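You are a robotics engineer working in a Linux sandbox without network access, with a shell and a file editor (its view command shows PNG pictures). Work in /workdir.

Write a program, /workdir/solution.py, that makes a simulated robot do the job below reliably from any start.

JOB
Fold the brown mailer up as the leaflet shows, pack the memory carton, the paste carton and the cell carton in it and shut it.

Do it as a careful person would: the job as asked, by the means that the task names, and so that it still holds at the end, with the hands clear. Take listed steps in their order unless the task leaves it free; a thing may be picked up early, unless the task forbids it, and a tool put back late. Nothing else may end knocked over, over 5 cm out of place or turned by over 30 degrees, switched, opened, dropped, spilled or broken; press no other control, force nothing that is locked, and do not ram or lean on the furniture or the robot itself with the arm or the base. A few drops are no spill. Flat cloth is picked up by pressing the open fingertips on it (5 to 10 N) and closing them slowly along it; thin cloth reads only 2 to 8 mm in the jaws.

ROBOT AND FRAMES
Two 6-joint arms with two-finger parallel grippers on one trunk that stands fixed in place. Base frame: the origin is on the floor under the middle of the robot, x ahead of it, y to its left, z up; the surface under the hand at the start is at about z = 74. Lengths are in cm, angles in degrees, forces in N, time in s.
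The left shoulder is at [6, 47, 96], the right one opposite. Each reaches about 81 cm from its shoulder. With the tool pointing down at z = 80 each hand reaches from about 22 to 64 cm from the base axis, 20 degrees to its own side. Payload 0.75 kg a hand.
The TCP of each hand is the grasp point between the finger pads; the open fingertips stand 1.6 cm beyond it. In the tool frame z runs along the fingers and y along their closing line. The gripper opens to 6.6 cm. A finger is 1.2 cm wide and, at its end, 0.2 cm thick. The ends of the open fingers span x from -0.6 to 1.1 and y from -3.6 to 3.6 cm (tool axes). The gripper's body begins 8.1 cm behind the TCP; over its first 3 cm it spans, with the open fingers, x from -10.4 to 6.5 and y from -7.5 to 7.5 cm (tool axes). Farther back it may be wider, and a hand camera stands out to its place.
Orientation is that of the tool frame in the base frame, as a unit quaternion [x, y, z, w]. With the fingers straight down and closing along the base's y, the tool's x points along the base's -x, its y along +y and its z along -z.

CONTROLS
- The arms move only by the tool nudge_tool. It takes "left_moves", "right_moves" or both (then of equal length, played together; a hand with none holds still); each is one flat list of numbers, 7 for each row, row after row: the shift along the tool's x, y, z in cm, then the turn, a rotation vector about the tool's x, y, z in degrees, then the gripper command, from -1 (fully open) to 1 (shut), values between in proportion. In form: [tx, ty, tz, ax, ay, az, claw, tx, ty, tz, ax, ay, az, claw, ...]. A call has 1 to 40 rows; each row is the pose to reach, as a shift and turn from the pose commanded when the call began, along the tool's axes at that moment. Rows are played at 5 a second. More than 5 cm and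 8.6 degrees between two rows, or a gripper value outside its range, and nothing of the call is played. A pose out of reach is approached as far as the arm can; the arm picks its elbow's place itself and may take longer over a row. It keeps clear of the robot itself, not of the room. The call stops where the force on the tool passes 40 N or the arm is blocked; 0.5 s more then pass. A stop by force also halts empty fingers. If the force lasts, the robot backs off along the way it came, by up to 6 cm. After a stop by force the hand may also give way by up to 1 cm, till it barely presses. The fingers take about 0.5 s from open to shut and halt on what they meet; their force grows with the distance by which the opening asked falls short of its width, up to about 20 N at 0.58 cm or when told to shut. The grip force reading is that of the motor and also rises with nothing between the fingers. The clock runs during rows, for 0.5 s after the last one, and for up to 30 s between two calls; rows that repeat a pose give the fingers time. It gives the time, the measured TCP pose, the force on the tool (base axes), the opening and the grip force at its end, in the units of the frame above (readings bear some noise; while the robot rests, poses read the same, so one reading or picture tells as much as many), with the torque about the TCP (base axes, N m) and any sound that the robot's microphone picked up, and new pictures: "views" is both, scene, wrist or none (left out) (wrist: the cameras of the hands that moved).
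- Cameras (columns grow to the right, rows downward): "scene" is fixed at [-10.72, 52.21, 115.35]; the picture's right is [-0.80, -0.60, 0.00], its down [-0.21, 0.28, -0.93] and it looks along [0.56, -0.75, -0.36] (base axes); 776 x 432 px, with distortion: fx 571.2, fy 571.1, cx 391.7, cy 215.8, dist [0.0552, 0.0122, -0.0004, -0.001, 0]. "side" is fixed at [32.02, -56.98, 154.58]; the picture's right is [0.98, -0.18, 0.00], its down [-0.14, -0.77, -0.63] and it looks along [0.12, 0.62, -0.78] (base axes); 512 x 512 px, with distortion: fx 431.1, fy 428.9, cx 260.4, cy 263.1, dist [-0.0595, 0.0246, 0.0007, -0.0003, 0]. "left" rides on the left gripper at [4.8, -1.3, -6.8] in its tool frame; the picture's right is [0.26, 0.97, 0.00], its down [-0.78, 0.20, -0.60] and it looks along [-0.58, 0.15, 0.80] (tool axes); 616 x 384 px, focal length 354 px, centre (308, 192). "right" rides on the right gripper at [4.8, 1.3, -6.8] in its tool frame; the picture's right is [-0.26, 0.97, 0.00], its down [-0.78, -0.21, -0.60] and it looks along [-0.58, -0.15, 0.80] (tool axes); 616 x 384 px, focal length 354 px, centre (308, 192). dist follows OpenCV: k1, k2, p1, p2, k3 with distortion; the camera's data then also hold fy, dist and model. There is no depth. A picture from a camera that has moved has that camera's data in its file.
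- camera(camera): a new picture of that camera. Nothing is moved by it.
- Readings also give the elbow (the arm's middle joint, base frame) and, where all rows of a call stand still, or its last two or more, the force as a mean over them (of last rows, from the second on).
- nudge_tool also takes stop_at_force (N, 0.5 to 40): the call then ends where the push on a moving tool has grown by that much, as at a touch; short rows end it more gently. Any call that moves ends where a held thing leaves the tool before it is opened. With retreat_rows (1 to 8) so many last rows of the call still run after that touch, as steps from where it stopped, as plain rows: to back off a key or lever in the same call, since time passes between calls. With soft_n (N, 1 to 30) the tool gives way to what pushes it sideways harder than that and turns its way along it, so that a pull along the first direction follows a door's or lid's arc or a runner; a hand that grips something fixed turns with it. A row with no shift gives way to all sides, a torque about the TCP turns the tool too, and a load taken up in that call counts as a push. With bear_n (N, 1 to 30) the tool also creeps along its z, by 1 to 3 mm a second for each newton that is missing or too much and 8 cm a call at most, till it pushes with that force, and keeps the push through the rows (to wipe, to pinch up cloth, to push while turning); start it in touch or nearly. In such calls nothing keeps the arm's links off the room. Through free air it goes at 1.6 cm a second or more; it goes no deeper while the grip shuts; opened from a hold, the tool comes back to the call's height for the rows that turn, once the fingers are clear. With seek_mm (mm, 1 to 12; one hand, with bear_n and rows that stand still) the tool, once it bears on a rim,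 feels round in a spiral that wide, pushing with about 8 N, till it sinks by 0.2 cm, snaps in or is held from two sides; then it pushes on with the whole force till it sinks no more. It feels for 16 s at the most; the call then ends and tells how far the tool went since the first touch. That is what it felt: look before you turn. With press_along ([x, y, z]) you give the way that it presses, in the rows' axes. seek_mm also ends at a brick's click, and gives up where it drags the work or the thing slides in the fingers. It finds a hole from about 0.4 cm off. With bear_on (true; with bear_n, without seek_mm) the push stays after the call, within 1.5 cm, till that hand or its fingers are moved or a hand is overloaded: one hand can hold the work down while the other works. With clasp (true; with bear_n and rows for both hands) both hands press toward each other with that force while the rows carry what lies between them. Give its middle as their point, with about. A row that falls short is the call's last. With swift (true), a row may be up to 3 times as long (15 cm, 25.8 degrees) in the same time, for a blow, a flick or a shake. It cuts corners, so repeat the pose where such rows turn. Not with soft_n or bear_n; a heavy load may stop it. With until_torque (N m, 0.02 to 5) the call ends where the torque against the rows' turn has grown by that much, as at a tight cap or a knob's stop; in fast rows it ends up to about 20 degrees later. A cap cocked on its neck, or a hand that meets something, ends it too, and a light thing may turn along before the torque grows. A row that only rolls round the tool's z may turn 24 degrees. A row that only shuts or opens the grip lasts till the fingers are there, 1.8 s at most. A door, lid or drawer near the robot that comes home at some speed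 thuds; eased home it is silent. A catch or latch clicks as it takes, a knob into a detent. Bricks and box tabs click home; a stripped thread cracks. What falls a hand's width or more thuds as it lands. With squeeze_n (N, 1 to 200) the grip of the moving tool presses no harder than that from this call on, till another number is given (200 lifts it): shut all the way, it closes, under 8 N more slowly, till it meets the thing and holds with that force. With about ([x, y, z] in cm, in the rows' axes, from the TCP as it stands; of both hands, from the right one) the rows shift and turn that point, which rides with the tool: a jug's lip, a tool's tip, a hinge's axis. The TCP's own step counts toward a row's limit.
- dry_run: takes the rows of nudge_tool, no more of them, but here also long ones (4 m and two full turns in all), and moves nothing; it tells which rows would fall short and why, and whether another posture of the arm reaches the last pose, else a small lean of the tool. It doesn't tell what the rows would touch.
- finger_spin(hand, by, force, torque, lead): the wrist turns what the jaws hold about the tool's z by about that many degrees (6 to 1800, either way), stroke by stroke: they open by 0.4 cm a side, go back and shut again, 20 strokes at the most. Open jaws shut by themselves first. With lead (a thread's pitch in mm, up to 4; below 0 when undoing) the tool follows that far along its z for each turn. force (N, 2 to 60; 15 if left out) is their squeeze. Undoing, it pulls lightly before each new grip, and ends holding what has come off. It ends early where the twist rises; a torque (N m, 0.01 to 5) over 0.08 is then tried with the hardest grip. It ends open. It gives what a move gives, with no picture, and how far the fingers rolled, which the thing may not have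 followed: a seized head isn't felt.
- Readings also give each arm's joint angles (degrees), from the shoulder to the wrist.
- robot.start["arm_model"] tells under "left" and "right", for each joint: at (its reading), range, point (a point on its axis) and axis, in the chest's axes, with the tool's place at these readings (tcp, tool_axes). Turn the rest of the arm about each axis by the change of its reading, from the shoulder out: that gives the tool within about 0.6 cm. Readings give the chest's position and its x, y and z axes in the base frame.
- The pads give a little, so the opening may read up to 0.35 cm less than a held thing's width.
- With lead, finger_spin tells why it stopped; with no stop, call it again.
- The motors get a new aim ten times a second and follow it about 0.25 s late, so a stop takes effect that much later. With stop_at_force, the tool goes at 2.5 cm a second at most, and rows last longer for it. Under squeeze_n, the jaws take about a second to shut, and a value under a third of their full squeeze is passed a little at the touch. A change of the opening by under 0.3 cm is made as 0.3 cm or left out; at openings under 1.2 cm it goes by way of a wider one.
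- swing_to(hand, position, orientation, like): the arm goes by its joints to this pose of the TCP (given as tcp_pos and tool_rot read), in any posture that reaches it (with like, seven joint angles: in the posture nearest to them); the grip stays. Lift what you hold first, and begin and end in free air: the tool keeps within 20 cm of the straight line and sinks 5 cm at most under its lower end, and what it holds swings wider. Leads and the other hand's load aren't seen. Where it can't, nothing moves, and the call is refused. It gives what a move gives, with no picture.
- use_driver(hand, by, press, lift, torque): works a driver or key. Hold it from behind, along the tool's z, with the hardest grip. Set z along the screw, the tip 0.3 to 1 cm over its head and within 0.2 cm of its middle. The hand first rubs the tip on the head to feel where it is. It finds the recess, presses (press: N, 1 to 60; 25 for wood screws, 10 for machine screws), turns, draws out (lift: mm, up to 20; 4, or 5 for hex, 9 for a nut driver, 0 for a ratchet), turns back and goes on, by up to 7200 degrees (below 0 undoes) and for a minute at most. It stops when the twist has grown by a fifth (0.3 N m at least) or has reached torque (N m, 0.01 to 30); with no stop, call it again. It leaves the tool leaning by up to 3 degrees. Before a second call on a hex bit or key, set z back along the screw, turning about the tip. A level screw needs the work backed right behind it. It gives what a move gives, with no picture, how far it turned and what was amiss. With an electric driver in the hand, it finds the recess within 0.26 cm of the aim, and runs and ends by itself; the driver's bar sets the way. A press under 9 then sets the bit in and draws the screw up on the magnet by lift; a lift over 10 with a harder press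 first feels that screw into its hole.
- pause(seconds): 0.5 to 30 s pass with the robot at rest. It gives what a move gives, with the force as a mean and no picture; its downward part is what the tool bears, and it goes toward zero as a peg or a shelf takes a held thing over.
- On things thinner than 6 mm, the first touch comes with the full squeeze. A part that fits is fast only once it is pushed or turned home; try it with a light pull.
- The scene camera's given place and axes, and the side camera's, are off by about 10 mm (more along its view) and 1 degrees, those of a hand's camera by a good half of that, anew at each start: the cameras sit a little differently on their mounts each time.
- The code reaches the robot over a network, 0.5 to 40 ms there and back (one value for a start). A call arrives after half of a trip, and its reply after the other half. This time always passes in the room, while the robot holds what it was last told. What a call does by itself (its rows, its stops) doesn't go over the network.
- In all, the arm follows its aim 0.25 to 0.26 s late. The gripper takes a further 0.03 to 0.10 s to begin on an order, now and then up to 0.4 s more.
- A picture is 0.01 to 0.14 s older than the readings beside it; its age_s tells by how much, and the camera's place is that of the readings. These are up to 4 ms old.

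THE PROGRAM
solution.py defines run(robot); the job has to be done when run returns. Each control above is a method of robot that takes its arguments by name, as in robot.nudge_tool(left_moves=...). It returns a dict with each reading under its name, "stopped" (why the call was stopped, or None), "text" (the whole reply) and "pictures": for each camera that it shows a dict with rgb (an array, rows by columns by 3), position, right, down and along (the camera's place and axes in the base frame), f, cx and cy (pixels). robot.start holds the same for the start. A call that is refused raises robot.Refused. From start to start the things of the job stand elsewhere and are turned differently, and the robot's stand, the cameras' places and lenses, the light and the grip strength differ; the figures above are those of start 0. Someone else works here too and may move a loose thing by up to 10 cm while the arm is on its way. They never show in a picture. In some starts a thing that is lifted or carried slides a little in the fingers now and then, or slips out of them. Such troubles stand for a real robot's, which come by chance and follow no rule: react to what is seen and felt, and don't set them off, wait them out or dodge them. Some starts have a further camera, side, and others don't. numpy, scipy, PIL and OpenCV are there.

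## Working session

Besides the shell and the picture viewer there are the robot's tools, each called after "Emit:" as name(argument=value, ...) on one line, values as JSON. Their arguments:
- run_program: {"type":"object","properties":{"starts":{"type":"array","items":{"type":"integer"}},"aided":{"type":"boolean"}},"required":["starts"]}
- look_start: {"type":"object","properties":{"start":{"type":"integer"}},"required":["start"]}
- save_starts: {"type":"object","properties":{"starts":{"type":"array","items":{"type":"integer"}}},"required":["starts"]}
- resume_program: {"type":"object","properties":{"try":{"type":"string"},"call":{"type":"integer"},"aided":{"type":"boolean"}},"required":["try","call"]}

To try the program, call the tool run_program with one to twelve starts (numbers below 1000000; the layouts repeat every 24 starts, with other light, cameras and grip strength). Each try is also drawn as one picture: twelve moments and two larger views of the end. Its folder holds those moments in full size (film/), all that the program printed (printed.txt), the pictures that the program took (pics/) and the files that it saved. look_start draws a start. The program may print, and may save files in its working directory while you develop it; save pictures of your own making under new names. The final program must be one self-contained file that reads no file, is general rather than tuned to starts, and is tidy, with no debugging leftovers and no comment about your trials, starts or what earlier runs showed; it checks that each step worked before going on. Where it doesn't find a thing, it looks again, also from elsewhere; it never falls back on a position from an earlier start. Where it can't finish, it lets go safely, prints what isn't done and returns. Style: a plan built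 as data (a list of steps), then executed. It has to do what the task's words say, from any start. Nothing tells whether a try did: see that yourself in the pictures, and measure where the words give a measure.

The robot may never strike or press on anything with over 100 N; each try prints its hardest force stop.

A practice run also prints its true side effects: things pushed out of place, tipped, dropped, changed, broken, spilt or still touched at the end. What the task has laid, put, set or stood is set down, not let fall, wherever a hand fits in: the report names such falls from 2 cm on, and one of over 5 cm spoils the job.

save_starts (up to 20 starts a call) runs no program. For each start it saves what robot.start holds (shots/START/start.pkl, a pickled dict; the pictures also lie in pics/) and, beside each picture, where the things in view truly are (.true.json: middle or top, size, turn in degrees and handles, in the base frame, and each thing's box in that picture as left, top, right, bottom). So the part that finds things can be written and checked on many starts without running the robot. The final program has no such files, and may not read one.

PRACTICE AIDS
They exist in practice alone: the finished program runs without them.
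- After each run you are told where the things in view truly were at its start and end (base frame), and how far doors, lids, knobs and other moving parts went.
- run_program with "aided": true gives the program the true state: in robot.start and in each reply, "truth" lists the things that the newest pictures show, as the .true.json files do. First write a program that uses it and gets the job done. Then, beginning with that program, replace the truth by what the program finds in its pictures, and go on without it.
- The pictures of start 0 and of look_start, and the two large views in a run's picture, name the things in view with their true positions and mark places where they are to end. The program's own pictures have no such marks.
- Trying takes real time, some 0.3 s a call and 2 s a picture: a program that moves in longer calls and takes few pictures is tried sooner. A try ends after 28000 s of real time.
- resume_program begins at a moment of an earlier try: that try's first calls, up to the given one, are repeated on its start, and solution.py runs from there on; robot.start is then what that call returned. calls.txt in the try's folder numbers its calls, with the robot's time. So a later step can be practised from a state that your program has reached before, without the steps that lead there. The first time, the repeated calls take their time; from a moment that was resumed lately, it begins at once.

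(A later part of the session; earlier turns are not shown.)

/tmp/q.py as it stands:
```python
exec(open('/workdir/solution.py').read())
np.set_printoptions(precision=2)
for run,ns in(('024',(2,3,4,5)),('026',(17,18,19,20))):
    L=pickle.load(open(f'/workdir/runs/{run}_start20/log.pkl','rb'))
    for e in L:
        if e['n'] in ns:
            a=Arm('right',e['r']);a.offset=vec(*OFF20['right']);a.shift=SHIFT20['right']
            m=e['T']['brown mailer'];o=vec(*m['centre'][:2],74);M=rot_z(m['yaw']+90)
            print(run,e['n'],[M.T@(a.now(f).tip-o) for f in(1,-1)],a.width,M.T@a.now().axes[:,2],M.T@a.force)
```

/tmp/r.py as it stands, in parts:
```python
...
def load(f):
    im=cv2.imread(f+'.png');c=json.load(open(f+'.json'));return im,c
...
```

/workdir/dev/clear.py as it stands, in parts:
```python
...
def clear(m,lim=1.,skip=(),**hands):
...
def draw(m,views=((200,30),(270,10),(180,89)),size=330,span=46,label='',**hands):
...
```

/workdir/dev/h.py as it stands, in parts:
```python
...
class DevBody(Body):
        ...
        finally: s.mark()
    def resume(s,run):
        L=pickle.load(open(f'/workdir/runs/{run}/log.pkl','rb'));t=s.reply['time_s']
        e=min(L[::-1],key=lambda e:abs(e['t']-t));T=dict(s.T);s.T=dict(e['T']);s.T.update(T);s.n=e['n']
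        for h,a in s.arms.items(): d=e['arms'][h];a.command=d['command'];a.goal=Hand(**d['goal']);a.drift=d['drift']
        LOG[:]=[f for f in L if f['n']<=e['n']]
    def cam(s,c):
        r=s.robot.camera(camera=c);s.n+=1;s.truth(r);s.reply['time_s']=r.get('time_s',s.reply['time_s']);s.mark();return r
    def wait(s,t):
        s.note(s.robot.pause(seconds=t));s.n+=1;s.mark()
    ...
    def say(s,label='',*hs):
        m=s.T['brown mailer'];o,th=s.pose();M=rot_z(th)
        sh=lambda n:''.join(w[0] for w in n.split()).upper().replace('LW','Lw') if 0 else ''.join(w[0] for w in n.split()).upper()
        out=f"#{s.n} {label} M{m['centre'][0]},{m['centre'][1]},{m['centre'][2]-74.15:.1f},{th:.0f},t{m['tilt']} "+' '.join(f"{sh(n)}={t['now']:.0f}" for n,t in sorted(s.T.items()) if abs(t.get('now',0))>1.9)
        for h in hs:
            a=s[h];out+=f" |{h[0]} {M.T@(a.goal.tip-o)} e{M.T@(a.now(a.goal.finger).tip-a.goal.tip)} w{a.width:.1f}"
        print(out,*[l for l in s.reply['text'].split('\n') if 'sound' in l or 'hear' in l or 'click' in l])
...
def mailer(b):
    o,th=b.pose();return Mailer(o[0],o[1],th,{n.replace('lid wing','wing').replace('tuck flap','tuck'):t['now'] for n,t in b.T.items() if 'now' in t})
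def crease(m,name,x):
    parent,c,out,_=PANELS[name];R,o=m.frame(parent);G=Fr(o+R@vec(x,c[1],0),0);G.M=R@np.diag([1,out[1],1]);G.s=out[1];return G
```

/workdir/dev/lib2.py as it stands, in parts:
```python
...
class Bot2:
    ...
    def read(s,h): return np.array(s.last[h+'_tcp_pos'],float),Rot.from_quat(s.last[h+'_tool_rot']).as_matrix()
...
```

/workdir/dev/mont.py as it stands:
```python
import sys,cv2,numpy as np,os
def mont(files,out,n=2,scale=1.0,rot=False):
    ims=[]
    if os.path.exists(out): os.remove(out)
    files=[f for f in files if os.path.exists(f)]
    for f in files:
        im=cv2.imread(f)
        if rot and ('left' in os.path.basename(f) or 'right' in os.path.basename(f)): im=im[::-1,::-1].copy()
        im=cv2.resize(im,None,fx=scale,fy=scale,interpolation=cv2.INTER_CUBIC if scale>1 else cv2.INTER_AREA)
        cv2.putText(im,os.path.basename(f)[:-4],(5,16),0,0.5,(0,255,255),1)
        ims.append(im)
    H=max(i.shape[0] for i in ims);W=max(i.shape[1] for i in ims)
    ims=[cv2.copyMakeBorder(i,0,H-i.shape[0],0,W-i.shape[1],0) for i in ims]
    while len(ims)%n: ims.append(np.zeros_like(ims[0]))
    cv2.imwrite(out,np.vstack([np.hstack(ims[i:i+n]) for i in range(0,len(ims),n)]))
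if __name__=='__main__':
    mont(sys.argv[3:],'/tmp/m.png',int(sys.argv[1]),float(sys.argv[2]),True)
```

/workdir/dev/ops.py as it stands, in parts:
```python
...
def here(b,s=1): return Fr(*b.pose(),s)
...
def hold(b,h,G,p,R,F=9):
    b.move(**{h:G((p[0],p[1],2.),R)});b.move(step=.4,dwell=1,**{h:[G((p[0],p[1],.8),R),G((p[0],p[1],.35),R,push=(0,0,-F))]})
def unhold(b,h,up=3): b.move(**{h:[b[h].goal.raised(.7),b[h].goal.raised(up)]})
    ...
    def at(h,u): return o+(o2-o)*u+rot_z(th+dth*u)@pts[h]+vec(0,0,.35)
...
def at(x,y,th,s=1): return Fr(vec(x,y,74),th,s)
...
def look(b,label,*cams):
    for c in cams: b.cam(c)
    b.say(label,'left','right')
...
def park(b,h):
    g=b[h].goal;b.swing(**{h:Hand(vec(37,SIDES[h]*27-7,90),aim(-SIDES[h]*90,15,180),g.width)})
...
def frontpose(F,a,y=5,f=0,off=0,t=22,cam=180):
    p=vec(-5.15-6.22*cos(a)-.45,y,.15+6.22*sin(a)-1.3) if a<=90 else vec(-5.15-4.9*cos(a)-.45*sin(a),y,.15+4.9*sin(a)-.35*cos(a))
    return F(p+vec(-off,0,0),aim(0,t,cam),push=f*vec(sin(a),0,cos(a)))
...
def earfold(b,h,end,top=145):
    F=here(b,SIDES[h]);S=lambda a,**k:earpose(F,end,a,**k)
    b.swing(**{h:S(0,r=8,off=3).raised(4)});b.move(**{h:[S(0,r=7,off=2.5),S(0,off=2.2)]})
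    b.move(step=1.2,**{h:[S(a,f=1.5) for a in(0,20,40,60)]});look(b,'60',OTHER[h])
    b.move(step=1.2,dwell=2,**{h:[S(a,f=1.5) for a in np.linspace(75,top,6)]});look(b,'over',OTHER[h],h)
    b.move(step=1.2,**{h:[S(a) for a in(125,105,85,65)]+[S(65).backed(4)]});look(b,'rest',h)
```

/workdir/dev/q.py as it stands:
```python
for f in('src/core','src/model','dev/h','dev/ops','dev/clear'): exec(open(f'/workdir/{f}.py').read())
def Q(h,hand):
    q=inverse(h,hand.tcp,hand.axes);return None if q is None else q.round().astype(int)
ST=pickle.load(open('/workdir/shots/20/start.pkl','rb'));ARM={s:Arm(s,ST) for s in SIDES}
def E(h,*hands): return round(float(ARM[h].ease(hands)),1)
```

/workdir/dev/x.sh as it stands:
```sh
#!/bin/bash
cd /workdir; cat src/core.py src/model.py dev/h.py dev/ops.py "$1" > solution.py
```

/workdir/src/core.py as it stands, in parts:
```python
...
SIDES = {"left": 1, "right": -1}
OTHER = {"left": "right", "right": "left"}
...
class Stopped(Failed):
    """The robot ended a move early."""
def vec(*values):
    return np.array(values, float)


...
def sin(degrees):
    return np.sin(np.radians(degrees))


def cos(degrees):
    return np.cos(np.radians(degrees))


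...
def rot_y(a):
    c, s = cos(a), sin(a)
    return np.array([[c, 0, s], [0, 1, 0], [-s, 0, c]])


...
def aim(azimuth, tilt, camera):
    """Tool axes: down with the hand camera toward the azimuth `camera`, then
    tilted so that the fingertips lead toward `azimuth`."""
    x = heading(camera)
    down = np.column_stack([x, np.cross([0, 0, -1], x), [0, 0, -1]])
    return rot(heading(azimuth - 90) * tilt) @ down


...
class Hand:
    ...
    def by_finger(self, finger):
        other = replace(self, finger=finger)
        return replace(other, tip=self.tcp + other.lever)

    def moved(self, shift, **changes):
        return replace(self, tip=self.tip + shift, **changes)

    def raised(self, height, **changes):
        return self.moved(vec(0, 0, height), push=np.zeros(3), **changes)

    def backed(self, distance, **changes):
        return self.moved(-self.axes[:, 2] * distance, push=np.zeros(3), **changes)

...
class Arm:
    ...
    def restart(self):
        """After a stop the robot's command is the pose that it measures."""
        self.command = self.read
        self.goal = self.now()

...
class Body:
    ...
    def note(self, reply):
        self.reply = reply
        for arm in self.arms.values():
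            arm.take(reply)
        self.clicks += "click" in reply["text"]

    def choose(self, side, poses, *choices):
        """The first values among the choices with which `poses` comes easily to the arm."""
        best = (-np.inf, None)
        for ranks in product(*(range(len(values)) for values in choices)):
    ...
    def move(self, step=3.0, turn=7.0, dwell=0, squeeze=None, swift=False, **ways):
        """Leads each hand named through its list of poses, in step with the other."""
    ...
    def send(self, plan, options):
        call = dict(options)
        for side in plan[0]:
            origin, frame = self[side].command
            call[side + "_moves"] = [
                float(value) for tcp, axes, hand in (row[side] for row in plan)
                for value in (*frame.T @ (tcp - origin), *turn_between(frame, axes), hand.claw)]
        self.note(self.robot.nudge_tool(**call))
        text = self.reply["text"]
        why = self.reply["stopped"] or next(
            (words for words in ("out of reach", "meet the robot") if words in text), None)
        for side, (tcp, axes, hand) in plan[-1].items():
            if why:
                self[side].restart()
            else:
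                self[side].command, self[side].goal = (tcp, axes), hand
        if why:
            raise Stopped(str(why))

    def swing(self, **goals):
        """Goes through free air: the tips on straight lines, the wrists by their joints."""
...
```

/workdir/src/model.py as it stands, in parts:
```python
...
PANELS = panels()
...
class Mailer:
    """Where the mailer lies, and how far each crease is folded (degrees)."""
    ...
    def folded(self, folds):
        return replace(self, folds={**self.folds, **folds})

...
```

```bash
cd /workdir; python3 - <<'EOF'
exec(open('/workdir/dev/q.py').read())
L=pickle.load(open('runs/046_start20/log.pkl','rb'))
for e in L:
    if e['n']>=58 and e['n']<=77: print(e['n'],e['t'],e['r']['left_tcp_pos'],e['r']['left_wrist_force'],e['r']['right_wrist_force'],e['r']['stopped'],e['T']['brown mailer']['centre'])
EOF
ls runs/046_start20/pics | grep png | tr '\n' ' '; python3 dev/mont.py 2 .8 runs/046_start20/pics/06[2-6]_left.png runs/046_start20/pics/079_left.png runs/046_start20/pics/094_scene.png
```

```text
58 119.4 [44.49, 3.08, 75.05] [1.6, -4.0, 26.3] [-14.1, -14.1, 11.7] None [42.5, -10.7, 74.2]
59 121.0 [44.47, 3.08, 75.06] [0.6, -4.1, 27.0] [4.8, 11.5, -5.3] None [42.5, -10.7, 74.1]
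60 121.0 [44.47, 3.08, 75.06] [0.6, -4.1, 27.0] [4.8, 11.5, -5.3] None [42.5, -10.7, 74.1]
61 123.4 [44.77, 3.37, 75.16] [-2.3, 2.2, 1.8] [0.3, 0.2, 1.7] stopped in row 10 (right hand): the force on the tool passed its limit at 40 N (the readings are from after the stop); the commanded pose is now the measured one [43.7, -10.5, 74.1]
62 125.1 [44.79, 3.35, 75.2] [-0.8, 0.6, 1.0] [-8.1, -8.6, 6.4] None [45.2, -10.6, 74.1]
63 155.6 [44.81, 3.36, 75.19] [-0.3, -0.1, 1.1] [-3.5, -2.0, 4.6] None [45.3, -10.6, 74.1]
64 155.6 [44.81, 3.36, 75.19] [-0.3, -0.1, 1.1] [-3.5, -2.0, 4.6] None [45.3, -10.6, 74.1]
65 157.2 [44.8, 3.35, 75.2] [0.3, 0.1, 0.8] [5.2, 12.1, -6.0] None [45.3, -10.6, 74.1]
66 157.2 [44.8, 3.35, 75.2] [0.3, 0.1, 0.8] [5.2, 12.1, -6.0] None [45.3, -10.6, 74.1]
67 177.7 [44.8, 3.35, 75.2] [0.4, 0.0, 0.7] [2.2, 4.6, -2.4] None [45.3, -10.6, 74.1]
68 177.7 [44.8, 3.35, 75.2] [0.4, 0.0, 0.7] [2.2, 4.6, -2.4] None [45.3, -10.6, 74.1]
69 178.6 [44.8, 3.35, 75.2] [0.1, 0.8, 0.8] [0.1, -0.1, -6.9] None [45.3, -10.6, 74.1]
70 181.3 [44.79, 3.35, 75.2] [-0.3, 0.1, 0.9] [9.4, 2.5, -2.4] None [45.3, -10.6, 74.1]
71 183.5 [45.62, 1.84, 91.22] [2.3, -1.1, -5.8] [8.9, 2.9, -0.8] None [45.3, -10.6, 74.2]
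72 188.8 [43.21, -0.07, 93.77] [12.0, -10.3, -2.9] [7.1, 2.2, -1.3] None [45.3, -10.6, 74.2]
73 190.1 [43.52, -6.8, 85.27] [-9.1, 10.1, 3.2] [6.6, 1.9, -2.3] None [45.3, -10.6, 74.2]
74 191.1 [43.76, -9.56, 82.34] [-10.7, 12.4, 2.3] [5.7, 2.6, -1.5] None [45.3, -10.6, 74.2]
75 193.0 [42.87, -7.64, 76.35] [-5.3, 6.9, 3.5] [5.3, 1.2, -1.2] None [45.3, -10.6, 74.2]
76 195.1 [42.85, -7.64, 76.32] [-3.6, 5.1, 2.7] [-12.5, -0.5, 3.1] None [45.3, -10.6, 74.2]
77 196.4 [42.84, -7.64, 76.3] [-3.7, 4.9, 2.5] [11.9, 1.9, -4.1] None [45.3, -10.6, 74.2]
086_left.png 088_left.png 091_left.png 103_left.png 106_left.png 107_right.png 109_right.png 113_left.png 115_left.png 116_right.png 119_right.png 120_scene.png Traceback (most recent call last):
  File "/workdir/dev/mont.py", line 17, in <module>
    mont(sys.argv[3:],'/tmp/m.png',int(sys.argv[1]),float(sys.argv[2]),True)
    ~~~~^^^^^^^^^^^^^^^^^^^^^^^^^^^^^^^^^^^^^^^^^^^^^^^^^^^^^^^^^^^^^^^^^^^^
  File "/workdir/dev/mont.py", line 12, in mont
    H=max(i.shape[0] for i in ims);W=max(i.shape[1] for i in ims)
ValueError: max() iterable argument is empty
```

View /tmp/m.png

```text
The path /tmp/m.png does not exist. Please provide a valid path.
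```

```bash
cd /workdir; python3 dev/mont.py 2 .8 runs/046_start20/pics/{103_left,107_right,113_left,120_scene}.png; python3 - <<'EOF'
s=open('dev/h.py').read()
s=s.replace("def resume(s,run):","def resume(s,run,n):").replace("e=min(L[::-1],key=lambda e:abs(e['t']-t));","e=[e for e in L if e['n']==n][-1];assert abs(e['t']-t)<.3,(e['t'],t);")
open('dev/h.py','w').write(s)
EOF
cat runs/046_start20/calls.txt | sed -n '56,64p;74,80p' | tr '\n' ';'
```

```text
56 119.4 s nudge_tool;57 119.4 s camera;58 121.0 s nudge_tool;59 121.0 s camera;60 123.4 s nudge_tool;61 125.1 s nudge_tool;62 155.6 s pause;63 155.6 s camera;64 157.2 s nudge_tool;74 193.0 s nudge_tool;75 195.1 s nudge_tool;76 196.4 s nudge_tool;77 197.9 s nudge_tool;78 197.9 s camera;79 200.1 s nudge_tool;80 200.1 s camera;
```

View /tmp/m.png

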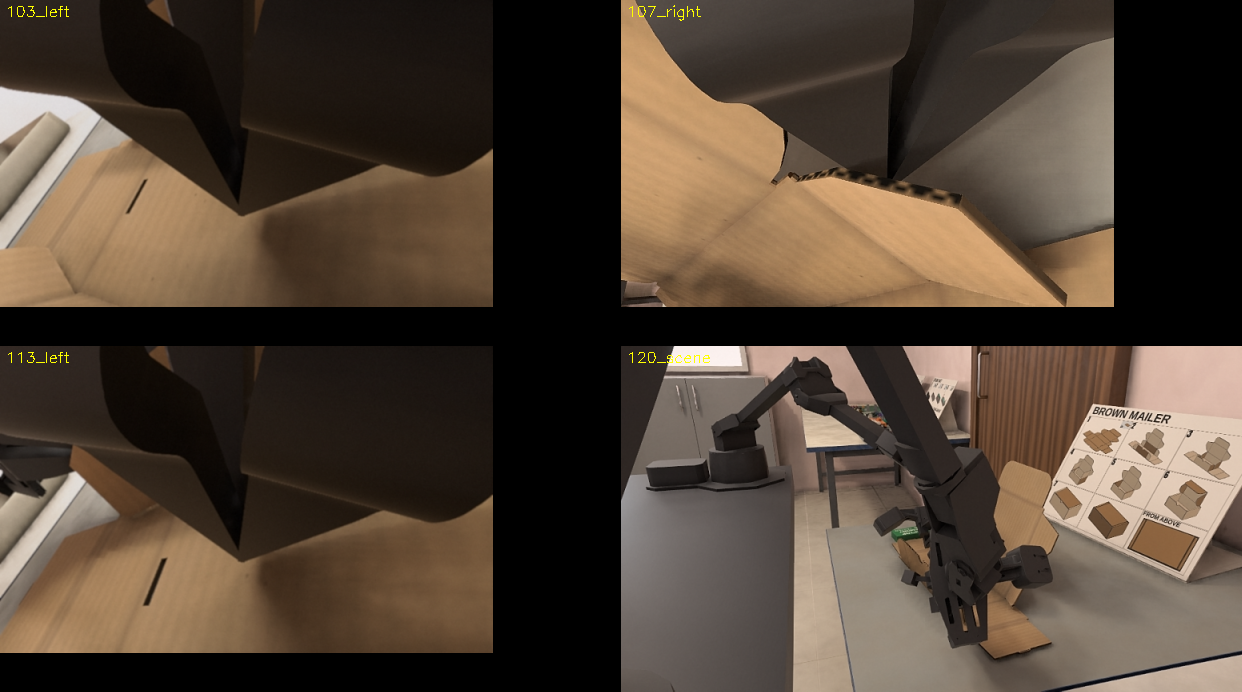

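```bash
cd /workdir; python3 - <<'EOF'
s=open('dev/h.py').read()
s=s.replace("e=[e for e in L if e['n']==n][-1];assert abs(e['t']-t)<.3,(e['t'],t);","e=min(L[::-1],key=lambda e:abs(e['t']-t));").replace("s.n=e['n']","s.n=n")
s=s.replace("LOG[:]=[f for f in L if f['n']<=e['n']]","LOG[:]=[f for f in L if f['t']<=e['t']]")
open('dev/h.py','w').write(s)
s=open('src/core.py').read()
s=s.replace("""        for side, (tcp, axes, hand) in plan[-1].items():
            if why:
                self[side].restart()
            else:
                self[side].command, self[side].goal = (tcp, axes), hand
        if why:
            raise Stopped(str(why))
""","""        if why:
            for arm in self.arms.values():
                arm.restart()
            raise Stopped(str(why))
        for side, (tcp, axes, hand) in plan[-1].items():
            self[side].command, self[side].goal = (tcp, axes), hand
""")
open('src/core.py','w').write(s)
EOF
cat > /tmp/j.py <<'EOF'
def job(b):
    b.resume('045_start20',58);F=here(b);S=lambda *a,**k:frontpose(F,*a,**k)
    for t in(0,10,30):
        b.move(right=[S(a,f=(a-70)/17) for a in (85,100,115,130,143)])
        if t: b.wait(t)
        look(b,'held','left')
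        b.move(right=[S(a,f=(a-75)/17) for a in (130,115,100,85)]+[S(70,off=1)]);b.cam('left');b.say('rest')
    b.move(right=b['right'].goal.raised(6));park(b,'right');unhold(b,'left',12);F=here(b)
    R=aim(-90,38,0);b.swing(left=F((-.7,2,.3),R).backed(14).raised(3));b.move(left=F((-.7,2,2),R).backed(4));hold(b,'left',F,(-.7,2),R,14)
    earfold(b,'right',1);earfold(b,'right',-1);b.cam('scene')
EOF
dev/x.sh /tmp/j.py; python3 dev/fake2.py 20 045 59 | grep -v '^#'
```

```text
(no output)
```

Emit:
resume_program(try="045_start20", call=58, aided=true)

```text
start 20: the program ran to its end; ended at 204 s after 40 calls; force stops 0; side effects: wj mailer is still touched; picture: runs/047_start20/film.png
truly, at the start (base frame, cm): brown mailer middle [34.5, -7.5, 74.1], turned -103.0 degrees; memory carton middle [42.7, 19.2, 74.8], turned -171.0 degrees; brown mailer inside top [34.9, -7.6, 74.3], turned -103.0 degrees; paste carton middle [67.5, 13.2, 74.9], turned 131.0 degrees; cell carton middle [48.7, 9.3, 74.8], turned 88.0 degrees; brown mailer back wall middle [42.6, -9.3, 74.1], turned to -0.0 degrees (shut 90.0, open 0.0); brown mailer front wall middle [26.5, -5.7, 74.1], turned to 0.0 degrees (shut 90.0, open 0.0); brown mailer right outer wall middle [31.9, -19.3, 74.1], turned to -0.0 degrees (shut 90.0, open 0.0); brown mailer right back ear middle [40.1, -19.8, 74.1], turned to 0.0 degrees (shut 90.0, open 0.0); brown mailer right front ear middle [24.2, -16.3, 74.1], turned to -0.0 degrees (shut 90.0, open 0.0); brown mailer right wall top middle [31.2, -22.7, 74.1], turned to -0.0 degrees (shut 90.0, open 0.0); brown mailer left outer wall middle [37.1, 4.2, 74.1], turned to -0.0 degrees (shut 90.0, open 0.0); brown mailer left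 back ear middle [44.8, 1.2, 74.1], turned to 0.0 degrees (shut 90.0, open 0.0); brown mailer left front ear middle [28.9, 4.7, 74.1], turned to -0.0 degrees (shut 90.0, open 0.0); brown mailer lid middle [50.6, -11.1, 74.1], turned to -0.0 degrees (shut 90.0, open 0.0); brown mailer right inner wall middle [30.4, -26.0, 74.1], turned to -0.0 degrees (shut 90.0, open 0.0)
truly, at the end (base frame, cm): brown mailer middle [43.1, -10.3, 74.1], turned -89.0 degrees; memory carton middle [42.7, 19.2, 74.8], turned -171.0 degrees; brown mailer inside top [43.5, -10.3, 74.3], turned -89.0 degrees; paste carton middle [67.5, 13.2, 74.9], turned 131.0 degrees; cell carton middle [49.8, 9.3, 74.8], turned 90.0 degrees; brown mailer right front ear middle [39.1, -19.1, 77.8], turned to 83.6 degrees (shut 90.0, open 0.0); brown mailer front wall middle [36.8, -10.4, 77.1], turned to 69.0 degrees (shut 90.0, open 0.0); brown mailer right wall top middle [43.4, -25.8, 74.2], turned to 0.9 degrees (shut 90.0, open 0.0); brown mailer right outer wall middle [43.3, -22.3, 74.1], turned to 0.0 degrees (shut 90.0, open 0.0); brown mailer right inner wall middle [43.4, -29.2, 74.3], turned to 0.9 degrees (shut 90.0, open 0.0); brown mailer back wall middle [50.2, -10.2, 76.7], turned to 52.5 degrees (shut 90.0, open 0.0); brown mailer left outer wall middle [42.9, 1.7, 74.2], turned to 0.2 degrees (shut 90.0, open 0.0); brown mailer left front ear middle [36.6, 0.4, 76.9], turned to -3.4 degrees (shut 90.0, open 0.0); brown mailer right back ear middle [48.5, -19.4, 77.8], turned to 72.2 degrees (shut 90.0, open 0.0); brown mailer left back ear middle [49.9, 0.6, 76.5], turned to -1.3 degrees (shut 90.0, open 0.0); brown mailer left wall top middle [42.8, 5.2, 74.2], turned to 1.1 degrees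 (shut 90.0, open 0.0)
truly, parts that move: brown mailer back wall turns from 90 (shut) to 0 (open) degrees: -0 at the start, -0 to 67.8 on the way, 52.5 at the end; brown mailer front wall turns from 90 (shut) to 0 (open) degrees: 0 at the start, 0 to 143.7 on the way, 69 at the end; brown mailer right outer wall turns from 90 (shut) to 0 (open) degrees: -0 at the start, -0.3 to 0.2 on the way, 0 at the end; brown mailer right back ear turns from 90 (shut) to 0 (open) degrees: 0 at the start, 0 to 141.2 on the way, 72.2 at the end; brown mailer right front ear turns from 90 (shut) to 0 (open) degrees: -0 at the start, -18 to 162.2 on the way, 83.6 at the end; brown mailer right wall top turns from 90 (shut) to 0 (open) degrees: -0 at the start, -0 to 1.3 on the way, 0.9 at the end; brown mailer left outer wall turns from 90 (shut) to 0 (open) degrees: -0 at the start, -0.1 to 1.6 on the way, 0.2 at the end; brown mailer left back ear turns from 90 (shut) to 0 (open) degrees: 0 at the start, -1.7 to 0.1 on the way, -1.3 at the end
#60 held M42.6,-10.7,0.0,-2,t1 BW=64 FW=139 LFE=-5 LLW=-4 L=9 RBE=15 |l [ 1.9 12.8  0.3] e[-0.   0.3 -0. ] w0.0 |r [-1.6  5.   3.4] e[ 0.2 -0.2  0.3] w0.0
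#62 rest M42.6,-10.7,0.0,-2,t0 BW=64 FW=74 LLW=-4 L=9 RBE=15 RFE=8
#65 held M42.8,-10.7,-0.1,-1,t0 BW=64 FW=143 LFE=-13 LLW=-4 L=9 RBE=15 RFE=-15 |l [ 1.9 12.8  0.3] e[ 0.   0.4 -0. ] w0.0 |r [-1.7  5.   3.4] e[ 0.5 -0.3  0. ] w0.0
#67 rest M42.8,-10.7,0.0,-1,t0 BW=64 FW=85 LLW=-4 L=9 RBE=15 RFE=-3
#70 held M42.9,-10.6,-0.1,-1,t0 BW=64 FW=144 LFE=-16 LLW=-4 L=9 RBE=15 RFE=-18 |l [ 1.8 12.7  0.3] e[ 0.   0.4 -0. ] w0.0 |r [-1.8  4.9  3.4] e[ 0.7 -0.3 -0. ] w0.0
#72 rest M42.9,-10.6,0.0,-1,t0 BW=64 FW=86 LFE=-3 LLW=-4 L=9 RBE=15 RFE=-3
#83 60 M42.9,-10.5,-0.1,-1,t0 BW=68 FW=86 LFE=-3 LLW=-4 L=9 RBE=72 RFE=-3 |l [-0.7  1.9  0.3] e[-0.1  0.3  0. ] w0.0 |r [  3.5 -10.3   2.8] e[-0.5  0.5 -0.2] w0.0
#86 over M42.9,-10.5,-0.1,-1,t0 BW=51 FW=86 LFE=-3 LLW=-4 L=8 RBE=141 RFE=-3 |l [-0.7  1.9  0.3] e[-0.1  0.3  0. ] w0.0 |r [ 3.6 -6.2  2.8] e[0.4 0.2 0.2] w0.0
#88 rest M42.9,-10.5,-0.1,-1,t0 BW=52 FW=86 LFE=-3 LLW=-4 L=8 RBE=72 RFE=-3 |l [-0.7  1.9  0.3] e[-0.1  0.3  0. ] w0.0 |r [  3.3 -13.    5.5] e[-0.4  0.3 -0.2] w0.0
#92 60 M43.0,-10.4,-0.1,0,t0 BW=52 FW=94 LFE=-3 LLW=-4 L=8 RBE=72 RFE=44 |l [-0.8  1.8  0.3] e[ 0.1  0.4 -0. ] w0.0 |r [ -3.8 -10.3   2.8] e[-0.4  0.3  0.1] w0.0
#95 over M43.1,-10.3,-0.1,1,t0 BW=52 FW=68 LFE=-3 LLW=-4 L=8 RBE=72 RFE=162 |l [-0.8  1.7  0.3] e[0.1 0.4 0. ] w0.0 |r [-4.  -6.3  2.8] e[-0.5  0.5  0.1] w0.0
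#97 rest M43.1,-10.3,-0.1,1,t0 BW=52 FW=69 LFE=-3 LLW=-4 L=8 RBE=72 RFE=84 |l [-0.8  1.7  0.3] e[0.1 0.4 0. ] w0.0 |r [ -4.  -13.1   5.5] e[-0.2  0.4 -0. ] w0.0
```

```bash
cd /workdir
cat >> dev/ops.py <<'EOF'
def chain(al,ph,s,out=0):
    "point s along the inner wall, out = off its outer face; (Y,z)"
    d=lambda a:vec(cos(a),sin(a));ps=al+ph
    return vec(8.82,.15)+6.31*d(al)+.69*d(al+ph/2)+s*d(ps)+(.15+out)*d(ps-90)
def rollpose(F,al,ph,x=-1.5,lean=18,f=2.5,w=None,t=None,shut=False,s=4.4):
    ps=al+ph;t=np.interp(ps,[20,110,200,250],[40,20,14,0]) if t is None else t
    R=rot_y(-lean*np.interp(ps,[20,90],[0,1]))@aim(-90,t,180)
    if ps<110-t: p=chain(al,ph,5.98)+vec(-1.5*sin(t),-1.5*cos(t))+vec(.8*cos(t),-.8*sin(t))
    else: p=chain(al,ph,s,.26*max(sin(ps),0))
    if w is None: w=np.interp(ps,[125,175,195,225,270],[0,6.6,6.6,4.8,1.3])
    return F((x,p[0],max(p[1],.3)),R,w,-1,f*vec(0,-sin(ps),cos(ps)),shut)
def roll(b,h,a0=18):
    F=here(b,SIDES[h]);S=lambda *a,**k:rollpose(F,*a,**k);o=OTHER[h]
    g=S(0,a0,f=0);out=F.M@vec(0,1,0);b.swing(**{h:g.moved(out*2).raised(5)});b.move(**{h:[g.moved(out*2),g]})
    b.move(step=1.5,**{h:[S(al,a0+al/9,f=1) for al in(10,25,40,55,70,82,92)]});look(b,'up',o,h)
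    b.move(step=1.5,**{h:[S(92,ph) for ph in(45,60,75,90)]});look(b,'level',o,h)
    b.move(step=1,**{h:[S(91,ph) for ph in(105,120,135)]});look(b,'225',o)
    b.move(step=1,**{h:[S(90,ph) for ph in(150,165,175)]});look(b,'265',o)
    b.move(dwell=4,**{h:S(90,180,f=0,w=1,shut=True)});look(b,'squeezed',o,'scene')
    g=replace(b[h].goal.by_finger(0),shut=False,width=3);b.move(**{h:[g,g,g.backed(7)]});look(b,'rest',o,h)
def upright(b,h,end,y=5,top=95):
    F=here(b,SIDES[h])
    if end<0: S=lambda a,**k:frontpose(here(b),a,y=SIDES[h]*y,**k);b.swing(**{h:S(65,off=1).raised(5)});b.move(**{h:[S(65,off=1),S(70),S(80,f=1),S(top,f=2)]},dwell=5);b.move(**{h:[S(80),S(65,off=1),S(65,off=1).raised(5)]})
EOF
cat > /tmp/a.py <<'EOF'
exec(open('/workdir/dev/q.py').read())
P=(43.1,-10.3,1);m=Mailer(*P,{'back wall':60,'front wall':85,'lid':8,'right back ear':72,'right front ear':84});F=at(*P);FR=at(*P,-1);Lh=F((-.7,4,.35),aim(-90,38,0));print(E('left',Lh),Q('left',Lh),clear(m,skip=PANELS,left=Lh))
for a in(-3,20,40): h=crease(m,'right inner wall',-2.5)((0,-.1,.3),aim(90,a,180),6,-1);print(E('right',h),clear(m,skip=PANELS,right=h))
ims=[]
for al,ph in((0,18),(40,22),(70,26),(92,28),(92,60),(92,90),(91,120),(90,150),(90,180)):
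    h=rollpose(FR,al,ph);mm=m.folded({'right outer wall':al,'right wall top':ph/2,'right inner wall':ph/2,'right back ear':90,'right front ear':90});print(al,ph,E('right',h),Q('right',h)[3:],clear(mm,skip=PANELS,left=Lh,right=h));ims.append(draw(mm,((180,2),),260,40,left=Lh,right=h))
cv2.imwrite('/tmp/m.png',np.vstack([np.hstack(ims[:4]),np.hstack(ims[5:])]))
EOF
python3 /tmp/a.py
```

```text
0.4 [  48   57   66   44   35 -163] 
1.0 
1.0 
1.0 rfin+/RFE:-1.4 rfin+/FW:0.2 rrail/RFE:0.6
0 18 1.0 [ 61  47 -49] 
40 22 1.0 [ 53  35 -32] 
70 26 1.0 [30 25  0] 
92 28 1.0 [12 27 24] 
92 60 1.0 [ 7 25 29] 
92 90 1.0 [ 4 22 32] 
91 120 1.0 [-7 23 44] 
90 150 1.0 [-20  30  59] 
90 180 1.0 [-24  31  62] rfin+/RIW:-0.0 rfin+/RWT:0.0
```

View /tmp/m.png

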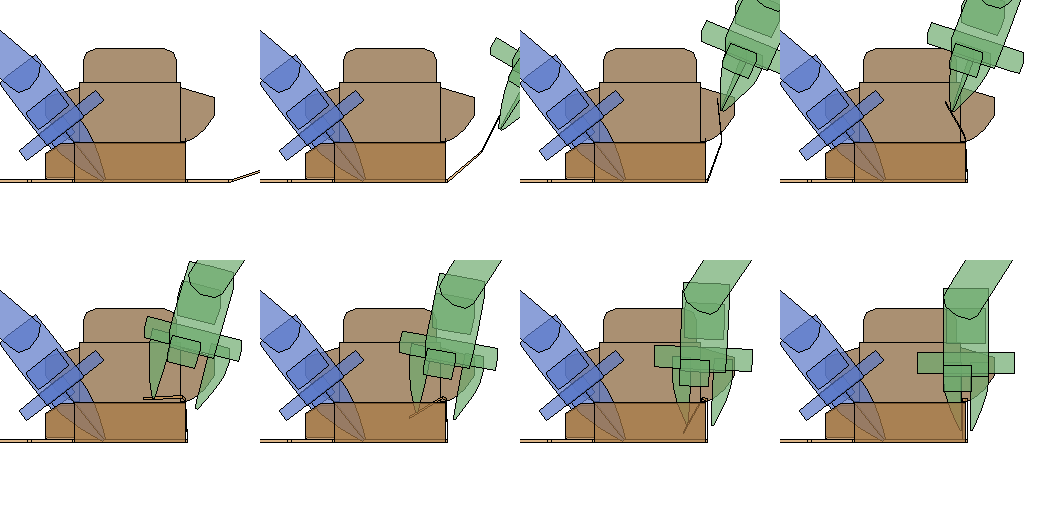

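```bash
cd /workdir; grep -n "def " dev/ops_old.py | cut -c1-150; for r in 010 011 012 013 014 015 016; do echo == $r; head -c 700 runs/${r}_*/printed.txt; done 2>/dev/null | cut -c1-170
```

```text
2:def sub(F,p,ang=0,m=1):
5:def here(b,s=1): return Fr(*b.pose(),s)
6:def scoop(b,h,G,L,top=44,approach=True,m=.6):
18:def pinch(b,h,G,L,a0,t=20):
26:def hold(b,h,G,p,R,F=9):
28:def unhold(b,h,up=3): b.move(**{h:[b[h].goal.raised(.7),b[h].goal.raised(up)]})
29:def steer(b,target,F=9,span=11,centre=(1.5,0)):
32:    def at(h,u): return o+(o2-o)*u+rot_z(th+dth*u)@pts[h]+vec(0,0,.35)
40:def edgelift(b,h,G,L,t=20,top=45,N=4,down=3):
50:def backwall1(b):
62:def edgelift(b,h,G,L,t=20,top=55,N=9,down=3):
72:def backwall1(b,RL=aim(0,40,-90)):
77:def backwall2(b):
== 010
== 011
3 l [-0.  3.  2.] at [0.16 3.21 1.93] F [ 1. -1.  4.] 0.0 
3 r [ -2.5 -23.    2. ] at [ -2.48 -22.75   2.2 ] F [1. 1. 3.] 6.59 M[34.5, -7.5, 74.1],-13.0,t0 
4 l [-0.   3.   0.8] at [0.06 3.2  0.62] F [-4.  4.  5.] 0.0 
4 r [ -2.5 -23.    0.5] at [ -2.62 -22.89   0.64] F [-1. -1.  1.] 6.59 M[34.5, -7.5, 74.1],-13.0,t0 
5 l [-0.   3.   0.4] at [0.03 3.19 0.55] F [ 0. -1. 16.] 0.0 
5 r [ -2.5 -23.    0.1] at [ -2.61 -22.89   0.18] F [ 0. -1.  3.] 6.59 M[34.5, -7.5, 74.1],-13.0,t0 
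6 r [ -2.5 -22.5   0.1] at [ -2.46 -22.23   0.2 ] F [-3. -5.  3.] 6.59 M[34.5, -7.5, 74.1],-13.0,t0 
7 r [ -2.5 -22.    0.1] at [ -2.48 -21.82   0.25] F [-4. -5.  3.] 6.59 M[34.5, -7.5, 74.1],-13.0,t0 
8 r [ -2.5 -21.== 012
6 r [ -0.07 -21.82   0.1 ] at [ -0.05 -22.01   0.22] F [ -2. -15.   6.] 6.59 M[34.6, -7.4, 74.1],-13.0,t0 
7 r [ -0.07 -21.46   2.12] at [ -0.04 -21.75   2.05] F [  0. -11.  -4.] 6.59 M[34.6, -7.4, 74.1],-13.0,t0 RIW=9 RWT=8
8 r [ -0.05 -21.13   3.05] at [ -0.03 -21.49   3.06] F [ -1. -11.  -3.] 6.59 M[34.6, -7.3, 74.1],-13.0,t0 RIW=14 RWT=12
9 r [ -0.05 -20.54   3.89] at [ -0.04 -20.97   3.95] F [ -2. -13.   0.] 6.59 M[34.6, -7.3, 74.1],-13.0,t0 RIW=21 RWT=14
10 r [ -0.05 -19.81   4.62] at [ -0.01 -20.14   4.9 ] F [ -2. -11.   3.] 6.59 M[34.6, -7.3, 74.1],-13.0,t0 RIW=38 RWT=9
12 r [ -0.52 -19.22   4.2 ] at [ -0.2  -20.66   4.1 ] F [ -9. -25.  16.] 6.62 M[34.8, -7.0, 74.1],-12.0,t0 RIW=39
1== 013
7 r [ -0.05 -19.81   4.62] at [  0.03 -20.1    4.94] F [ -3. -11.   4.] 6.59 M[34.6, -7.3, 74.1],-13.0,t0 RIW=38 RWT=9
8 r [ -0.05 -24.22   5.  ] at [ -0.27 -23.91   5.26] F [ 7.  4. -5.] 6.59 M[34.6, -7.3, 74.1],-13.0,t0 RIW=14
wait 3 M[34.6, -7.3, 74.1],-13.0,t0 RIW=14
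11 r [ -0.71 -20.69   1.  ] at [ -0.47 -22.51   0.62] F [ -7. -25.   7.] 0.0 M[35.0, -6.9, 74.1],-12.0,t0 RIW=12 RWT=-1
12 r [ -0.74 -18.95   4.  ] at [ -0.12 -19.1    4.8 ] F [ -3. -10.  10.] 0.0 M[35.1, -6.7, 74.1],-12.0,t0 RIW=63 RWT=2
13 r [ -0.77 -20.93   1.64] at [ -0.33 -21.68   1.79] F [  3. -10.  14.] 0.0 M[35.1, -6.7, 74.1],-12.0,t0 RIW=34
14 r [ -0.7 -16.7   4.6] at [ -0.56 -16.73   4.73] F [-3. -8.  2.] 0.0 M[35.== 014
3 r [ 0.   -3.    0.35] at [-0.04 -3.27  0.24] F [-2. -6. 11.] 6.59 M[34.5, -7.5, 74.1],-13.0,t0 
4 r [-0.18 -3.84  0.35] at [ 0.39 -4.26  0.27] F [-2. -8. 11.] 6.56 M[34.8, -6.7, 74.1],-12.0,t0 
5 r [-0.05 -3.51  0.35] at [-0.07 -3.45  0.26] F [4. 8. 6.] 6.59 M[34.6, -7.0, 74.1],-12.0,t0 
9 r [ -0.   -12.     0.35] at [ -0.19 -12.11   0.29] F [-1. -2. 11.] 6.56 M[34.5, -7.1, 74.2],-12.0,t0 
10 r [ -0.22 -12.57   0.35] at [ -0.01 -12.98   0.3 ] F [ -4. -10.  12.] 6.56 M[34.4, -6.5, 74.2],-10.0,t0 
11 r [  0.04 -12.25   0.35] at [ -0.06 -12.14   0.28] F [3. 5. 7.] 6.59 M[34.3, -6.8, 74.1],-11.0,t0 
15 r [ 8.3  -3.    0.35] at [ 8.08 -3.04  0.25] F [ 0.  1. 14.] 6.51 M[34.3, -6.9, 74.1],-11.0,== 015
STOPPED None ["right hand out of reach, approached as far as the arm can: row 1 (row 1: the arm would meet the robot's body; short by 0.4 cm and 1.0 degrees)"]
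== 016
right hand would fall short: row 1, 2, 28, 29, 30, 31, 32, 33, 34, 35 (row 1: joint 5 at its end (1 is at the shoulder); short by 4.1 cm and 30.0 degrees; no clear postur
yX -20 ['right hand would fall short: row 1, 2, 28, 29, 30, 31, 32, 33, 34, 35 (row 1: jo', 'right hand would fall short: row 1, 2, 28, 29, 30, 31, 32, 33, 34, 35 (row 1:
yX 0 [np.float64(24.0), np.float64(24.0), np.float64(23.0), np.float64(23.0)]
y
```

```bash
cd /workdir; sed -n '62,71p' dev/ops_old.py; tail -22 runs/012_start20/solution.py | cut -c1-220
```

```text
def edgelift(b,h,G,L,t=20,top=55,N=9,down=3):
    "G at hinge, +Y outward"
    R=aim(-90,t,180)
    S=lambda y,z,F=(0,0,0):G((0,y,z),R,6.6,1,F)
    b.move(**{h:S(L+1,1.5)});b.move(step=.4,dwell=1,**{h:[S(L+1,.6),S(L+.9,.1,(0,0,-down))]})
    b.move(step=.3,dwell=1,**{h:[S(L+.8,.1,(0,-1.5,-down)),S(L,.1,(0,-1.5,-down)),S(L,.1,(0,-5,-down)),S(L,.1,(0,-N,-down))]});b.say('touch',h)
    arc=lambda a,n:S(L*cos(a),.1+L*sin(a),(0,-n,0))
    b.move(**{h:[arc(a,N) for a in (2,7,13,19)]});b.say('19',h)
    b.move(**{h:[arc(a,N*sin(19)/sin(a)) for a in np.arange(25,top+1,7.5)]});b.say('top',h)
    b.move(**{h:[S(L*cos(top)+1,L*sin(top)),S(L+1.5,L*sin(top)-.5)]});b.say('rest')
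    S=lambda y,z,F=(0,0,0),w=6.6:T(W(0,y,z),RR,w,-1,M@A(*F))
    b.go(right=S(-23,15),quiet=True)
    b.go(left=T(W(0,5,15),RL),quiet=True)
    b.go(left=T(W(0,5,2),RL),right=S(-23,2),quiet=True)
    b.go(left=T(W(0,5,.8),RL),right=S(-23,.5),step=.5,quiet=True)
    b.go(left=T(W(0,5,.4),RL,F=(0,0,-10)),right=S(-23,.1,(0,0,-1)),step=.3,hold=2,quiet=True)
    b.go(right=[S(-21.8,0.1,(0,0,-1)),S(-21.7,0.1,(0,4,-1))],hold=2,step=.4)
    def arc(a,r=5.9,F=3,c=-15.8):
        a=np.radians(a);return S(c-r*np.cos(a),.1+r*np.sin(a),(0,F*np.cos(a),-F*np.sin(a)*.5))
    b.go(right=[arc(a) for a in (3,6,10,15,20)])
    for a in (30,40,50):
        b.go(right=[arc(a-5),arc(a)])
    b.cam('scene')
    b.go(right=arc(55,5,0),step=.5)
    b.go(right=arc(60,4.5,0),step=.5)
    b.cam('scene')
    for y,z in ((-16,4),(-14,4),(-12,4)):
        b.go(right=S(y,z),step=1)
        b.cam('scene')
        b.go(right=S(-23,z),step=2)
    b.wait(5);b.wait(20)
    b.save()
```

```bash
cd /workdir; cat >> dev/ops.py <<'EOF'
def edgelift(b,h,x=-2.5,t=20,top=55,N=4,down=2):
    G=crease(mailer(b),h+' inner wall',x);L=5.98;R=aim(-90,t,180)
    S=lambda y,z,F=(0,0,0):G((0,y,z),R,3,1,F)
    b.swing(**{h:S(L+1.2,6)});b.move(**{h:S(L+1.2,1.5)});b.move(step=.4,dwell=1,**{h:[S(L+1.2,.6),S(L+1.1,.1,(0,0,-down))]})
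    b.move(step=.3,dwell=1,**{h:[S(L+1,.1,(0,-1.5,-down)),S(L,.1,(0,-1.5,-down)),S(L,.1,(0,-N,-down))]});b.say('touch',h)
    arc=lambda a,n:S(L*cos(a),.1+L*sin(a),(0,-n*cos(a),-n*sin(a)*.5))
    b.move(dwell=5,**{h:[arc(a,N) for a in (2,7,13,19,*np.arange(25,top+1,7.5))]});b.say('top',h)
    b.move(**{h:[S(L*cos(top)+1,L*sin(top)),S(L+2.5,L*sin(top)-.5)]});b.say('rest')
EOF
cat > /tmp/j.py <<'EOF'
def job(b):
    b.resume('047_start20',97);F=here(b);b.move(right=b['right'].goal.backed(3).raised(3))
    R=aim(-90,38,0);unhold(b,'left',1.5);hold(b,'left',F,(-.7,4),R,14)
    upright(b,'right',-1);b.cam('right');b.say('upright');b.move(right=b['right'].goal.moved(vec(0,-14,0)))
    edgelift(b,'right');m=mailer(b);roll(b,'right',max(15,m.folds['right inner wall']+m.folds['right wall top']))
EOF
dev/x.sh /tmp/j.py; python3 dev/fake2.py 20 047 97 | grep -v '^#'
```

```text
(no output)
```

Emit:
resume_program(try="047_start20", call=97, aided=true)

```text
start 20: the program ran to its end; ended at 245 s after 33 calls; force stops 0; side effects: wj mailer is still touched; wj mailer right inner is still touched; picture: runs/048_start20/film.png
truly, at the start (base frame, cm): brown mailer middle [34.5, -7.5, 74.1], turned -103.0 degrees; memory carton middle [42.7, 19.2, 74.8], turned -171.0 degrees; brown mailer inside top [34.9, -7.6, 74.3], turned -103.0 degrees; paste carton middle [67.5, 13.2, 74.9], turned 131.0 degrees; cell carton middle [48.7, 9.3, 74.8], turned 88.0 degrees; brown mailer back wall middle [42.6, -9.3, 74.1], turned to -0.0 degrees (shut 90.0, open 0.0); brown mailer front wall middle [26.5, -5.7, 74.1], turned to 0.0 degrees (shut 90.0, open 0.0); brown mailer right outer wall middle [31.9, -19.3, 74.1], turned to -0.0 degrees (shut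 90.0, open 0.0); brown mailer right back ear middle [40.1, -19.8, 74.1], turned to 0.0 degrees (shut 90.0, open 0.0); brown mailer right front ear middle [24.2, -16.3, 74.1], turned to -0.0 degrees (shut 90.0, open 0.0); brown mailer right wall top middle [31.2, -22.7, 74.1], turned to -0.0 degrees (shut 90.0, open 0.0); brown mailer left outer wall middle [37.1, 4.2, 74.1], turned to -0.0 degrees (shut 90.0, open 0.0); brown mailer left back ear middle [44.8, 1.2, 74.1], turned to 0.0 degrees (shut 90.0, open 0.0); brown mailer left front ear middle [28.9, 4.7, 74.1], turned to -0.0 degrees (shut 90.0, open 0.0); brown mailer lid middle [50.6, -11.1, 74.1], turned to -0.0 degrees (shut 90.0, open 0.0); brown mailer right inner wall middle [30.4, -26.0, 74.1], turned to -0.0 degrees (shut 90.0, open 0.0)
truly, at the end (base frame, cm): brown mailer middle [43.2, -10.0, 74.1], turned -88.0 degrees; memory carton middle [42.7, 19.2, 74.8], turned -171.0 degrees; brown mailer inside top [43.6, -10.0, 74.3], turned -88.0 degrees; paste carton middle [67.5, 13.2, 74.9], turned 131.0 degrees; cell carton middle [49.8, 9.3, 74.8], turned 90.0 degrees; brown mailer right inner wall middle [43.5, -19.1, 81.4], turned to 64.7 degrees (shut 90.0, open 0.0); brown mailer right wall top middle [43.5, -22.0, 80.0], turned to 34.6 degrees (shut 90.0, open 0.0); brown mailer right front ear middle [40.3, -18.9, 77.4], turned to 84.0 degrees (shut 90.0, open 0.0); brown mailer left outer wall middle [42.8, 2.0, 74.2], turned to 0.2 degrees (shut 90.0, open 0.0); brown mailer front wall middle [37.7, -10.2, 77.3], turned to 84.7 degrees (shut 90.0, open 0.0); brown mailer left front ear middle [37.2, 0.5, 77.1], turned to -3.4 degrees (shut 90.0, open 0.0); brown mailer right outer wall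 middle [43.5, -20.4, 76.9], turned to 59.9 degrees (shut 90.0, open 0.0); brown mailer back wall middle [50.1, -9.8, 76.7], turned to 54.5 degrees (shut 90.0, open 0.0); brown mailer left back ear middle [49.7, 0.9, 76.6], turned to -1.2 degrees (shut 90.0, open 0.0); brown mailer left wall top middle [42.6, 5.4, 74.2], turned to 0.8 degrees (shut 90.0, open 0.0); brown mailer right back ear middle [48.6, -19.0, 77.9], turned to 72.7 degrees (shut 90.0, open 0.0)
truly, parts that move: brown mailer back wall turns from 90 (shut) to 0 (open) degrees: -0 at the start, -0 to 67.8 on the way, 54.5 at the end; brown mailer front wall turns from 90 (shut) to 0 (open) degrees: 0 at the start, 0 to 143.7 on the way, 84.7 at the end; brown mailer right outer wall turns from 90 (shut) to 0 (open) degrees: -0 at the start, -0 to 88.5 on the way, 59.9 at the end; brown mailer right back ear turns from 90 (shut) to 0 (open) degrees: 0 at the start, 0 to 141.2 on the way, 72.7 at the end; brown mailer right front ear turns from 90 (shut) to 0 (open) degrees: -0 at the start, -18 to 162.2 on the way, 84 at the end; brown mailer right wall top turns from 90 (shut) to 0 (open) degrees: -0 at the start, -0 to 66.3 on the way, 34.6 at the end; brown mailer left outer wall turns from 90 (shut) to 0 (open) degrees: -0 at the start, -0.1 to 0.7 on the way, 0.2 at the end; brown mailer left back ear turns from 90 (shut) to 0 (open) degrees: 0 at the start, -1.4 to 0 on the way, -1.2 at the end
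#105 upright M43.2,-10.1,-0.1,2,t0 BW=53 FW=86 LFE=-3 LLW=-4 L=8 RBE=72 RFE=84
#110 touch M43.2,-10.1,-0.1,2,t0 BW=53 FW=86 LFE=-3 LLW=-4 L=8 RBE=72 RFE=84 |r [ -2.5 -21.8   0.2] e[-0.1  0.1 -0. ] w3.2
#111 top M43.2,-10.0,-0.1,2,t0 BW=53 FW=86 LFE=-3 LLW=-4 L=8 RBE=72 RFE=84 RIW=14 ROW=16 RWT=17 |r [ -2.5 -19.3   5. ] e[-0.4  0.6 -0.1] w3.0
#112 rest M43.2,-10.0,-0.1,2,t0 BW=53 FW=86 LFE=-3 LLW=-4 L=8 RBE=72 RFE=84 RWT=3
#117 up M43.2,-10.0,-0.1,2,t0 BW=53 FW=85 LFE=-3 LLW=-4 L=8 RBE=82 RFE=88 RIW=15 ROW=80 RWT=35 |l [-0.7  3.7  0.3] e[ 0.1  0.5 -0. ] w0.0 |r [-1.5 -6.8 11.2] e[-0.2  0.2  0. ] w0.0
#120 level M43.2,-10.0,-0.1,2,t0 BW=53 FW=85 LFE=-3 LLW=-4 L=8 RBE=87 RFE=88 RIW=32 ROW=84 RWT=66 |l [-0.7  3.7  0.3] e[ 0.1  0.5 -0. ] w0.0 |r [-1.5 -3.7  6.9] e[-0.4  0.3 -0.1] w6.6
#122 225 M43.2,-10.0,-0.1,2,t0 BW=53 FW=85 LFE=-3 LLW=-4 L=8 RBE=87 RFE=89 RIW=93 ROW=87 RWT=46 |l [-0.7  3.7  0.3] e[ 0.1  0.5 -0. ] w0.0 |r [-1.5 -4.9  3.7] e[ 0.1 -0.3  0. ] w4.8
#124 265 M43.2,-10.0,-0.1,2,t0 BW=54 FW=85 LFE=-3 LLW=-4 L=8 RBE=88 RFE=89 RIW=109 ROW=88 RWT=41 |l [-0.7  3.7  0.3] e[ 0.1  0.5 -0. ] w0.0 |r [-1.5 -7.6  2.1] e[0.1 1.5 1.2] w2.9
#127 squeezed M43.2,-10.0,-0.1,2,t0 BW=54 FW=85 LFE=-3 LLW=-4 L=8 RBE=88 RFE=89 RIW=110 ROW=88 RWT=40 |l [-0.7  3.7  0.3] e[ 0.2  0.5 -0. ] w0.0 |r [-1.5 -8.   2.1] e[0.2 1.9 1.2] w2.9
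#130 rest M43.2,-10.0,-0.1,2,t0 BW=54 FW=85 LFE=-3 LLW=-4 L=8 RBE=73 RFE=84 RIW=65 ROW=60 RWT=35 |l [-0.7  3.7  0.3] e[0.1 0.5 0. ] w0.0 |r [-3.7 -8.5  8.7] e[ 0.1  0.1 -0.1] w3.0
```

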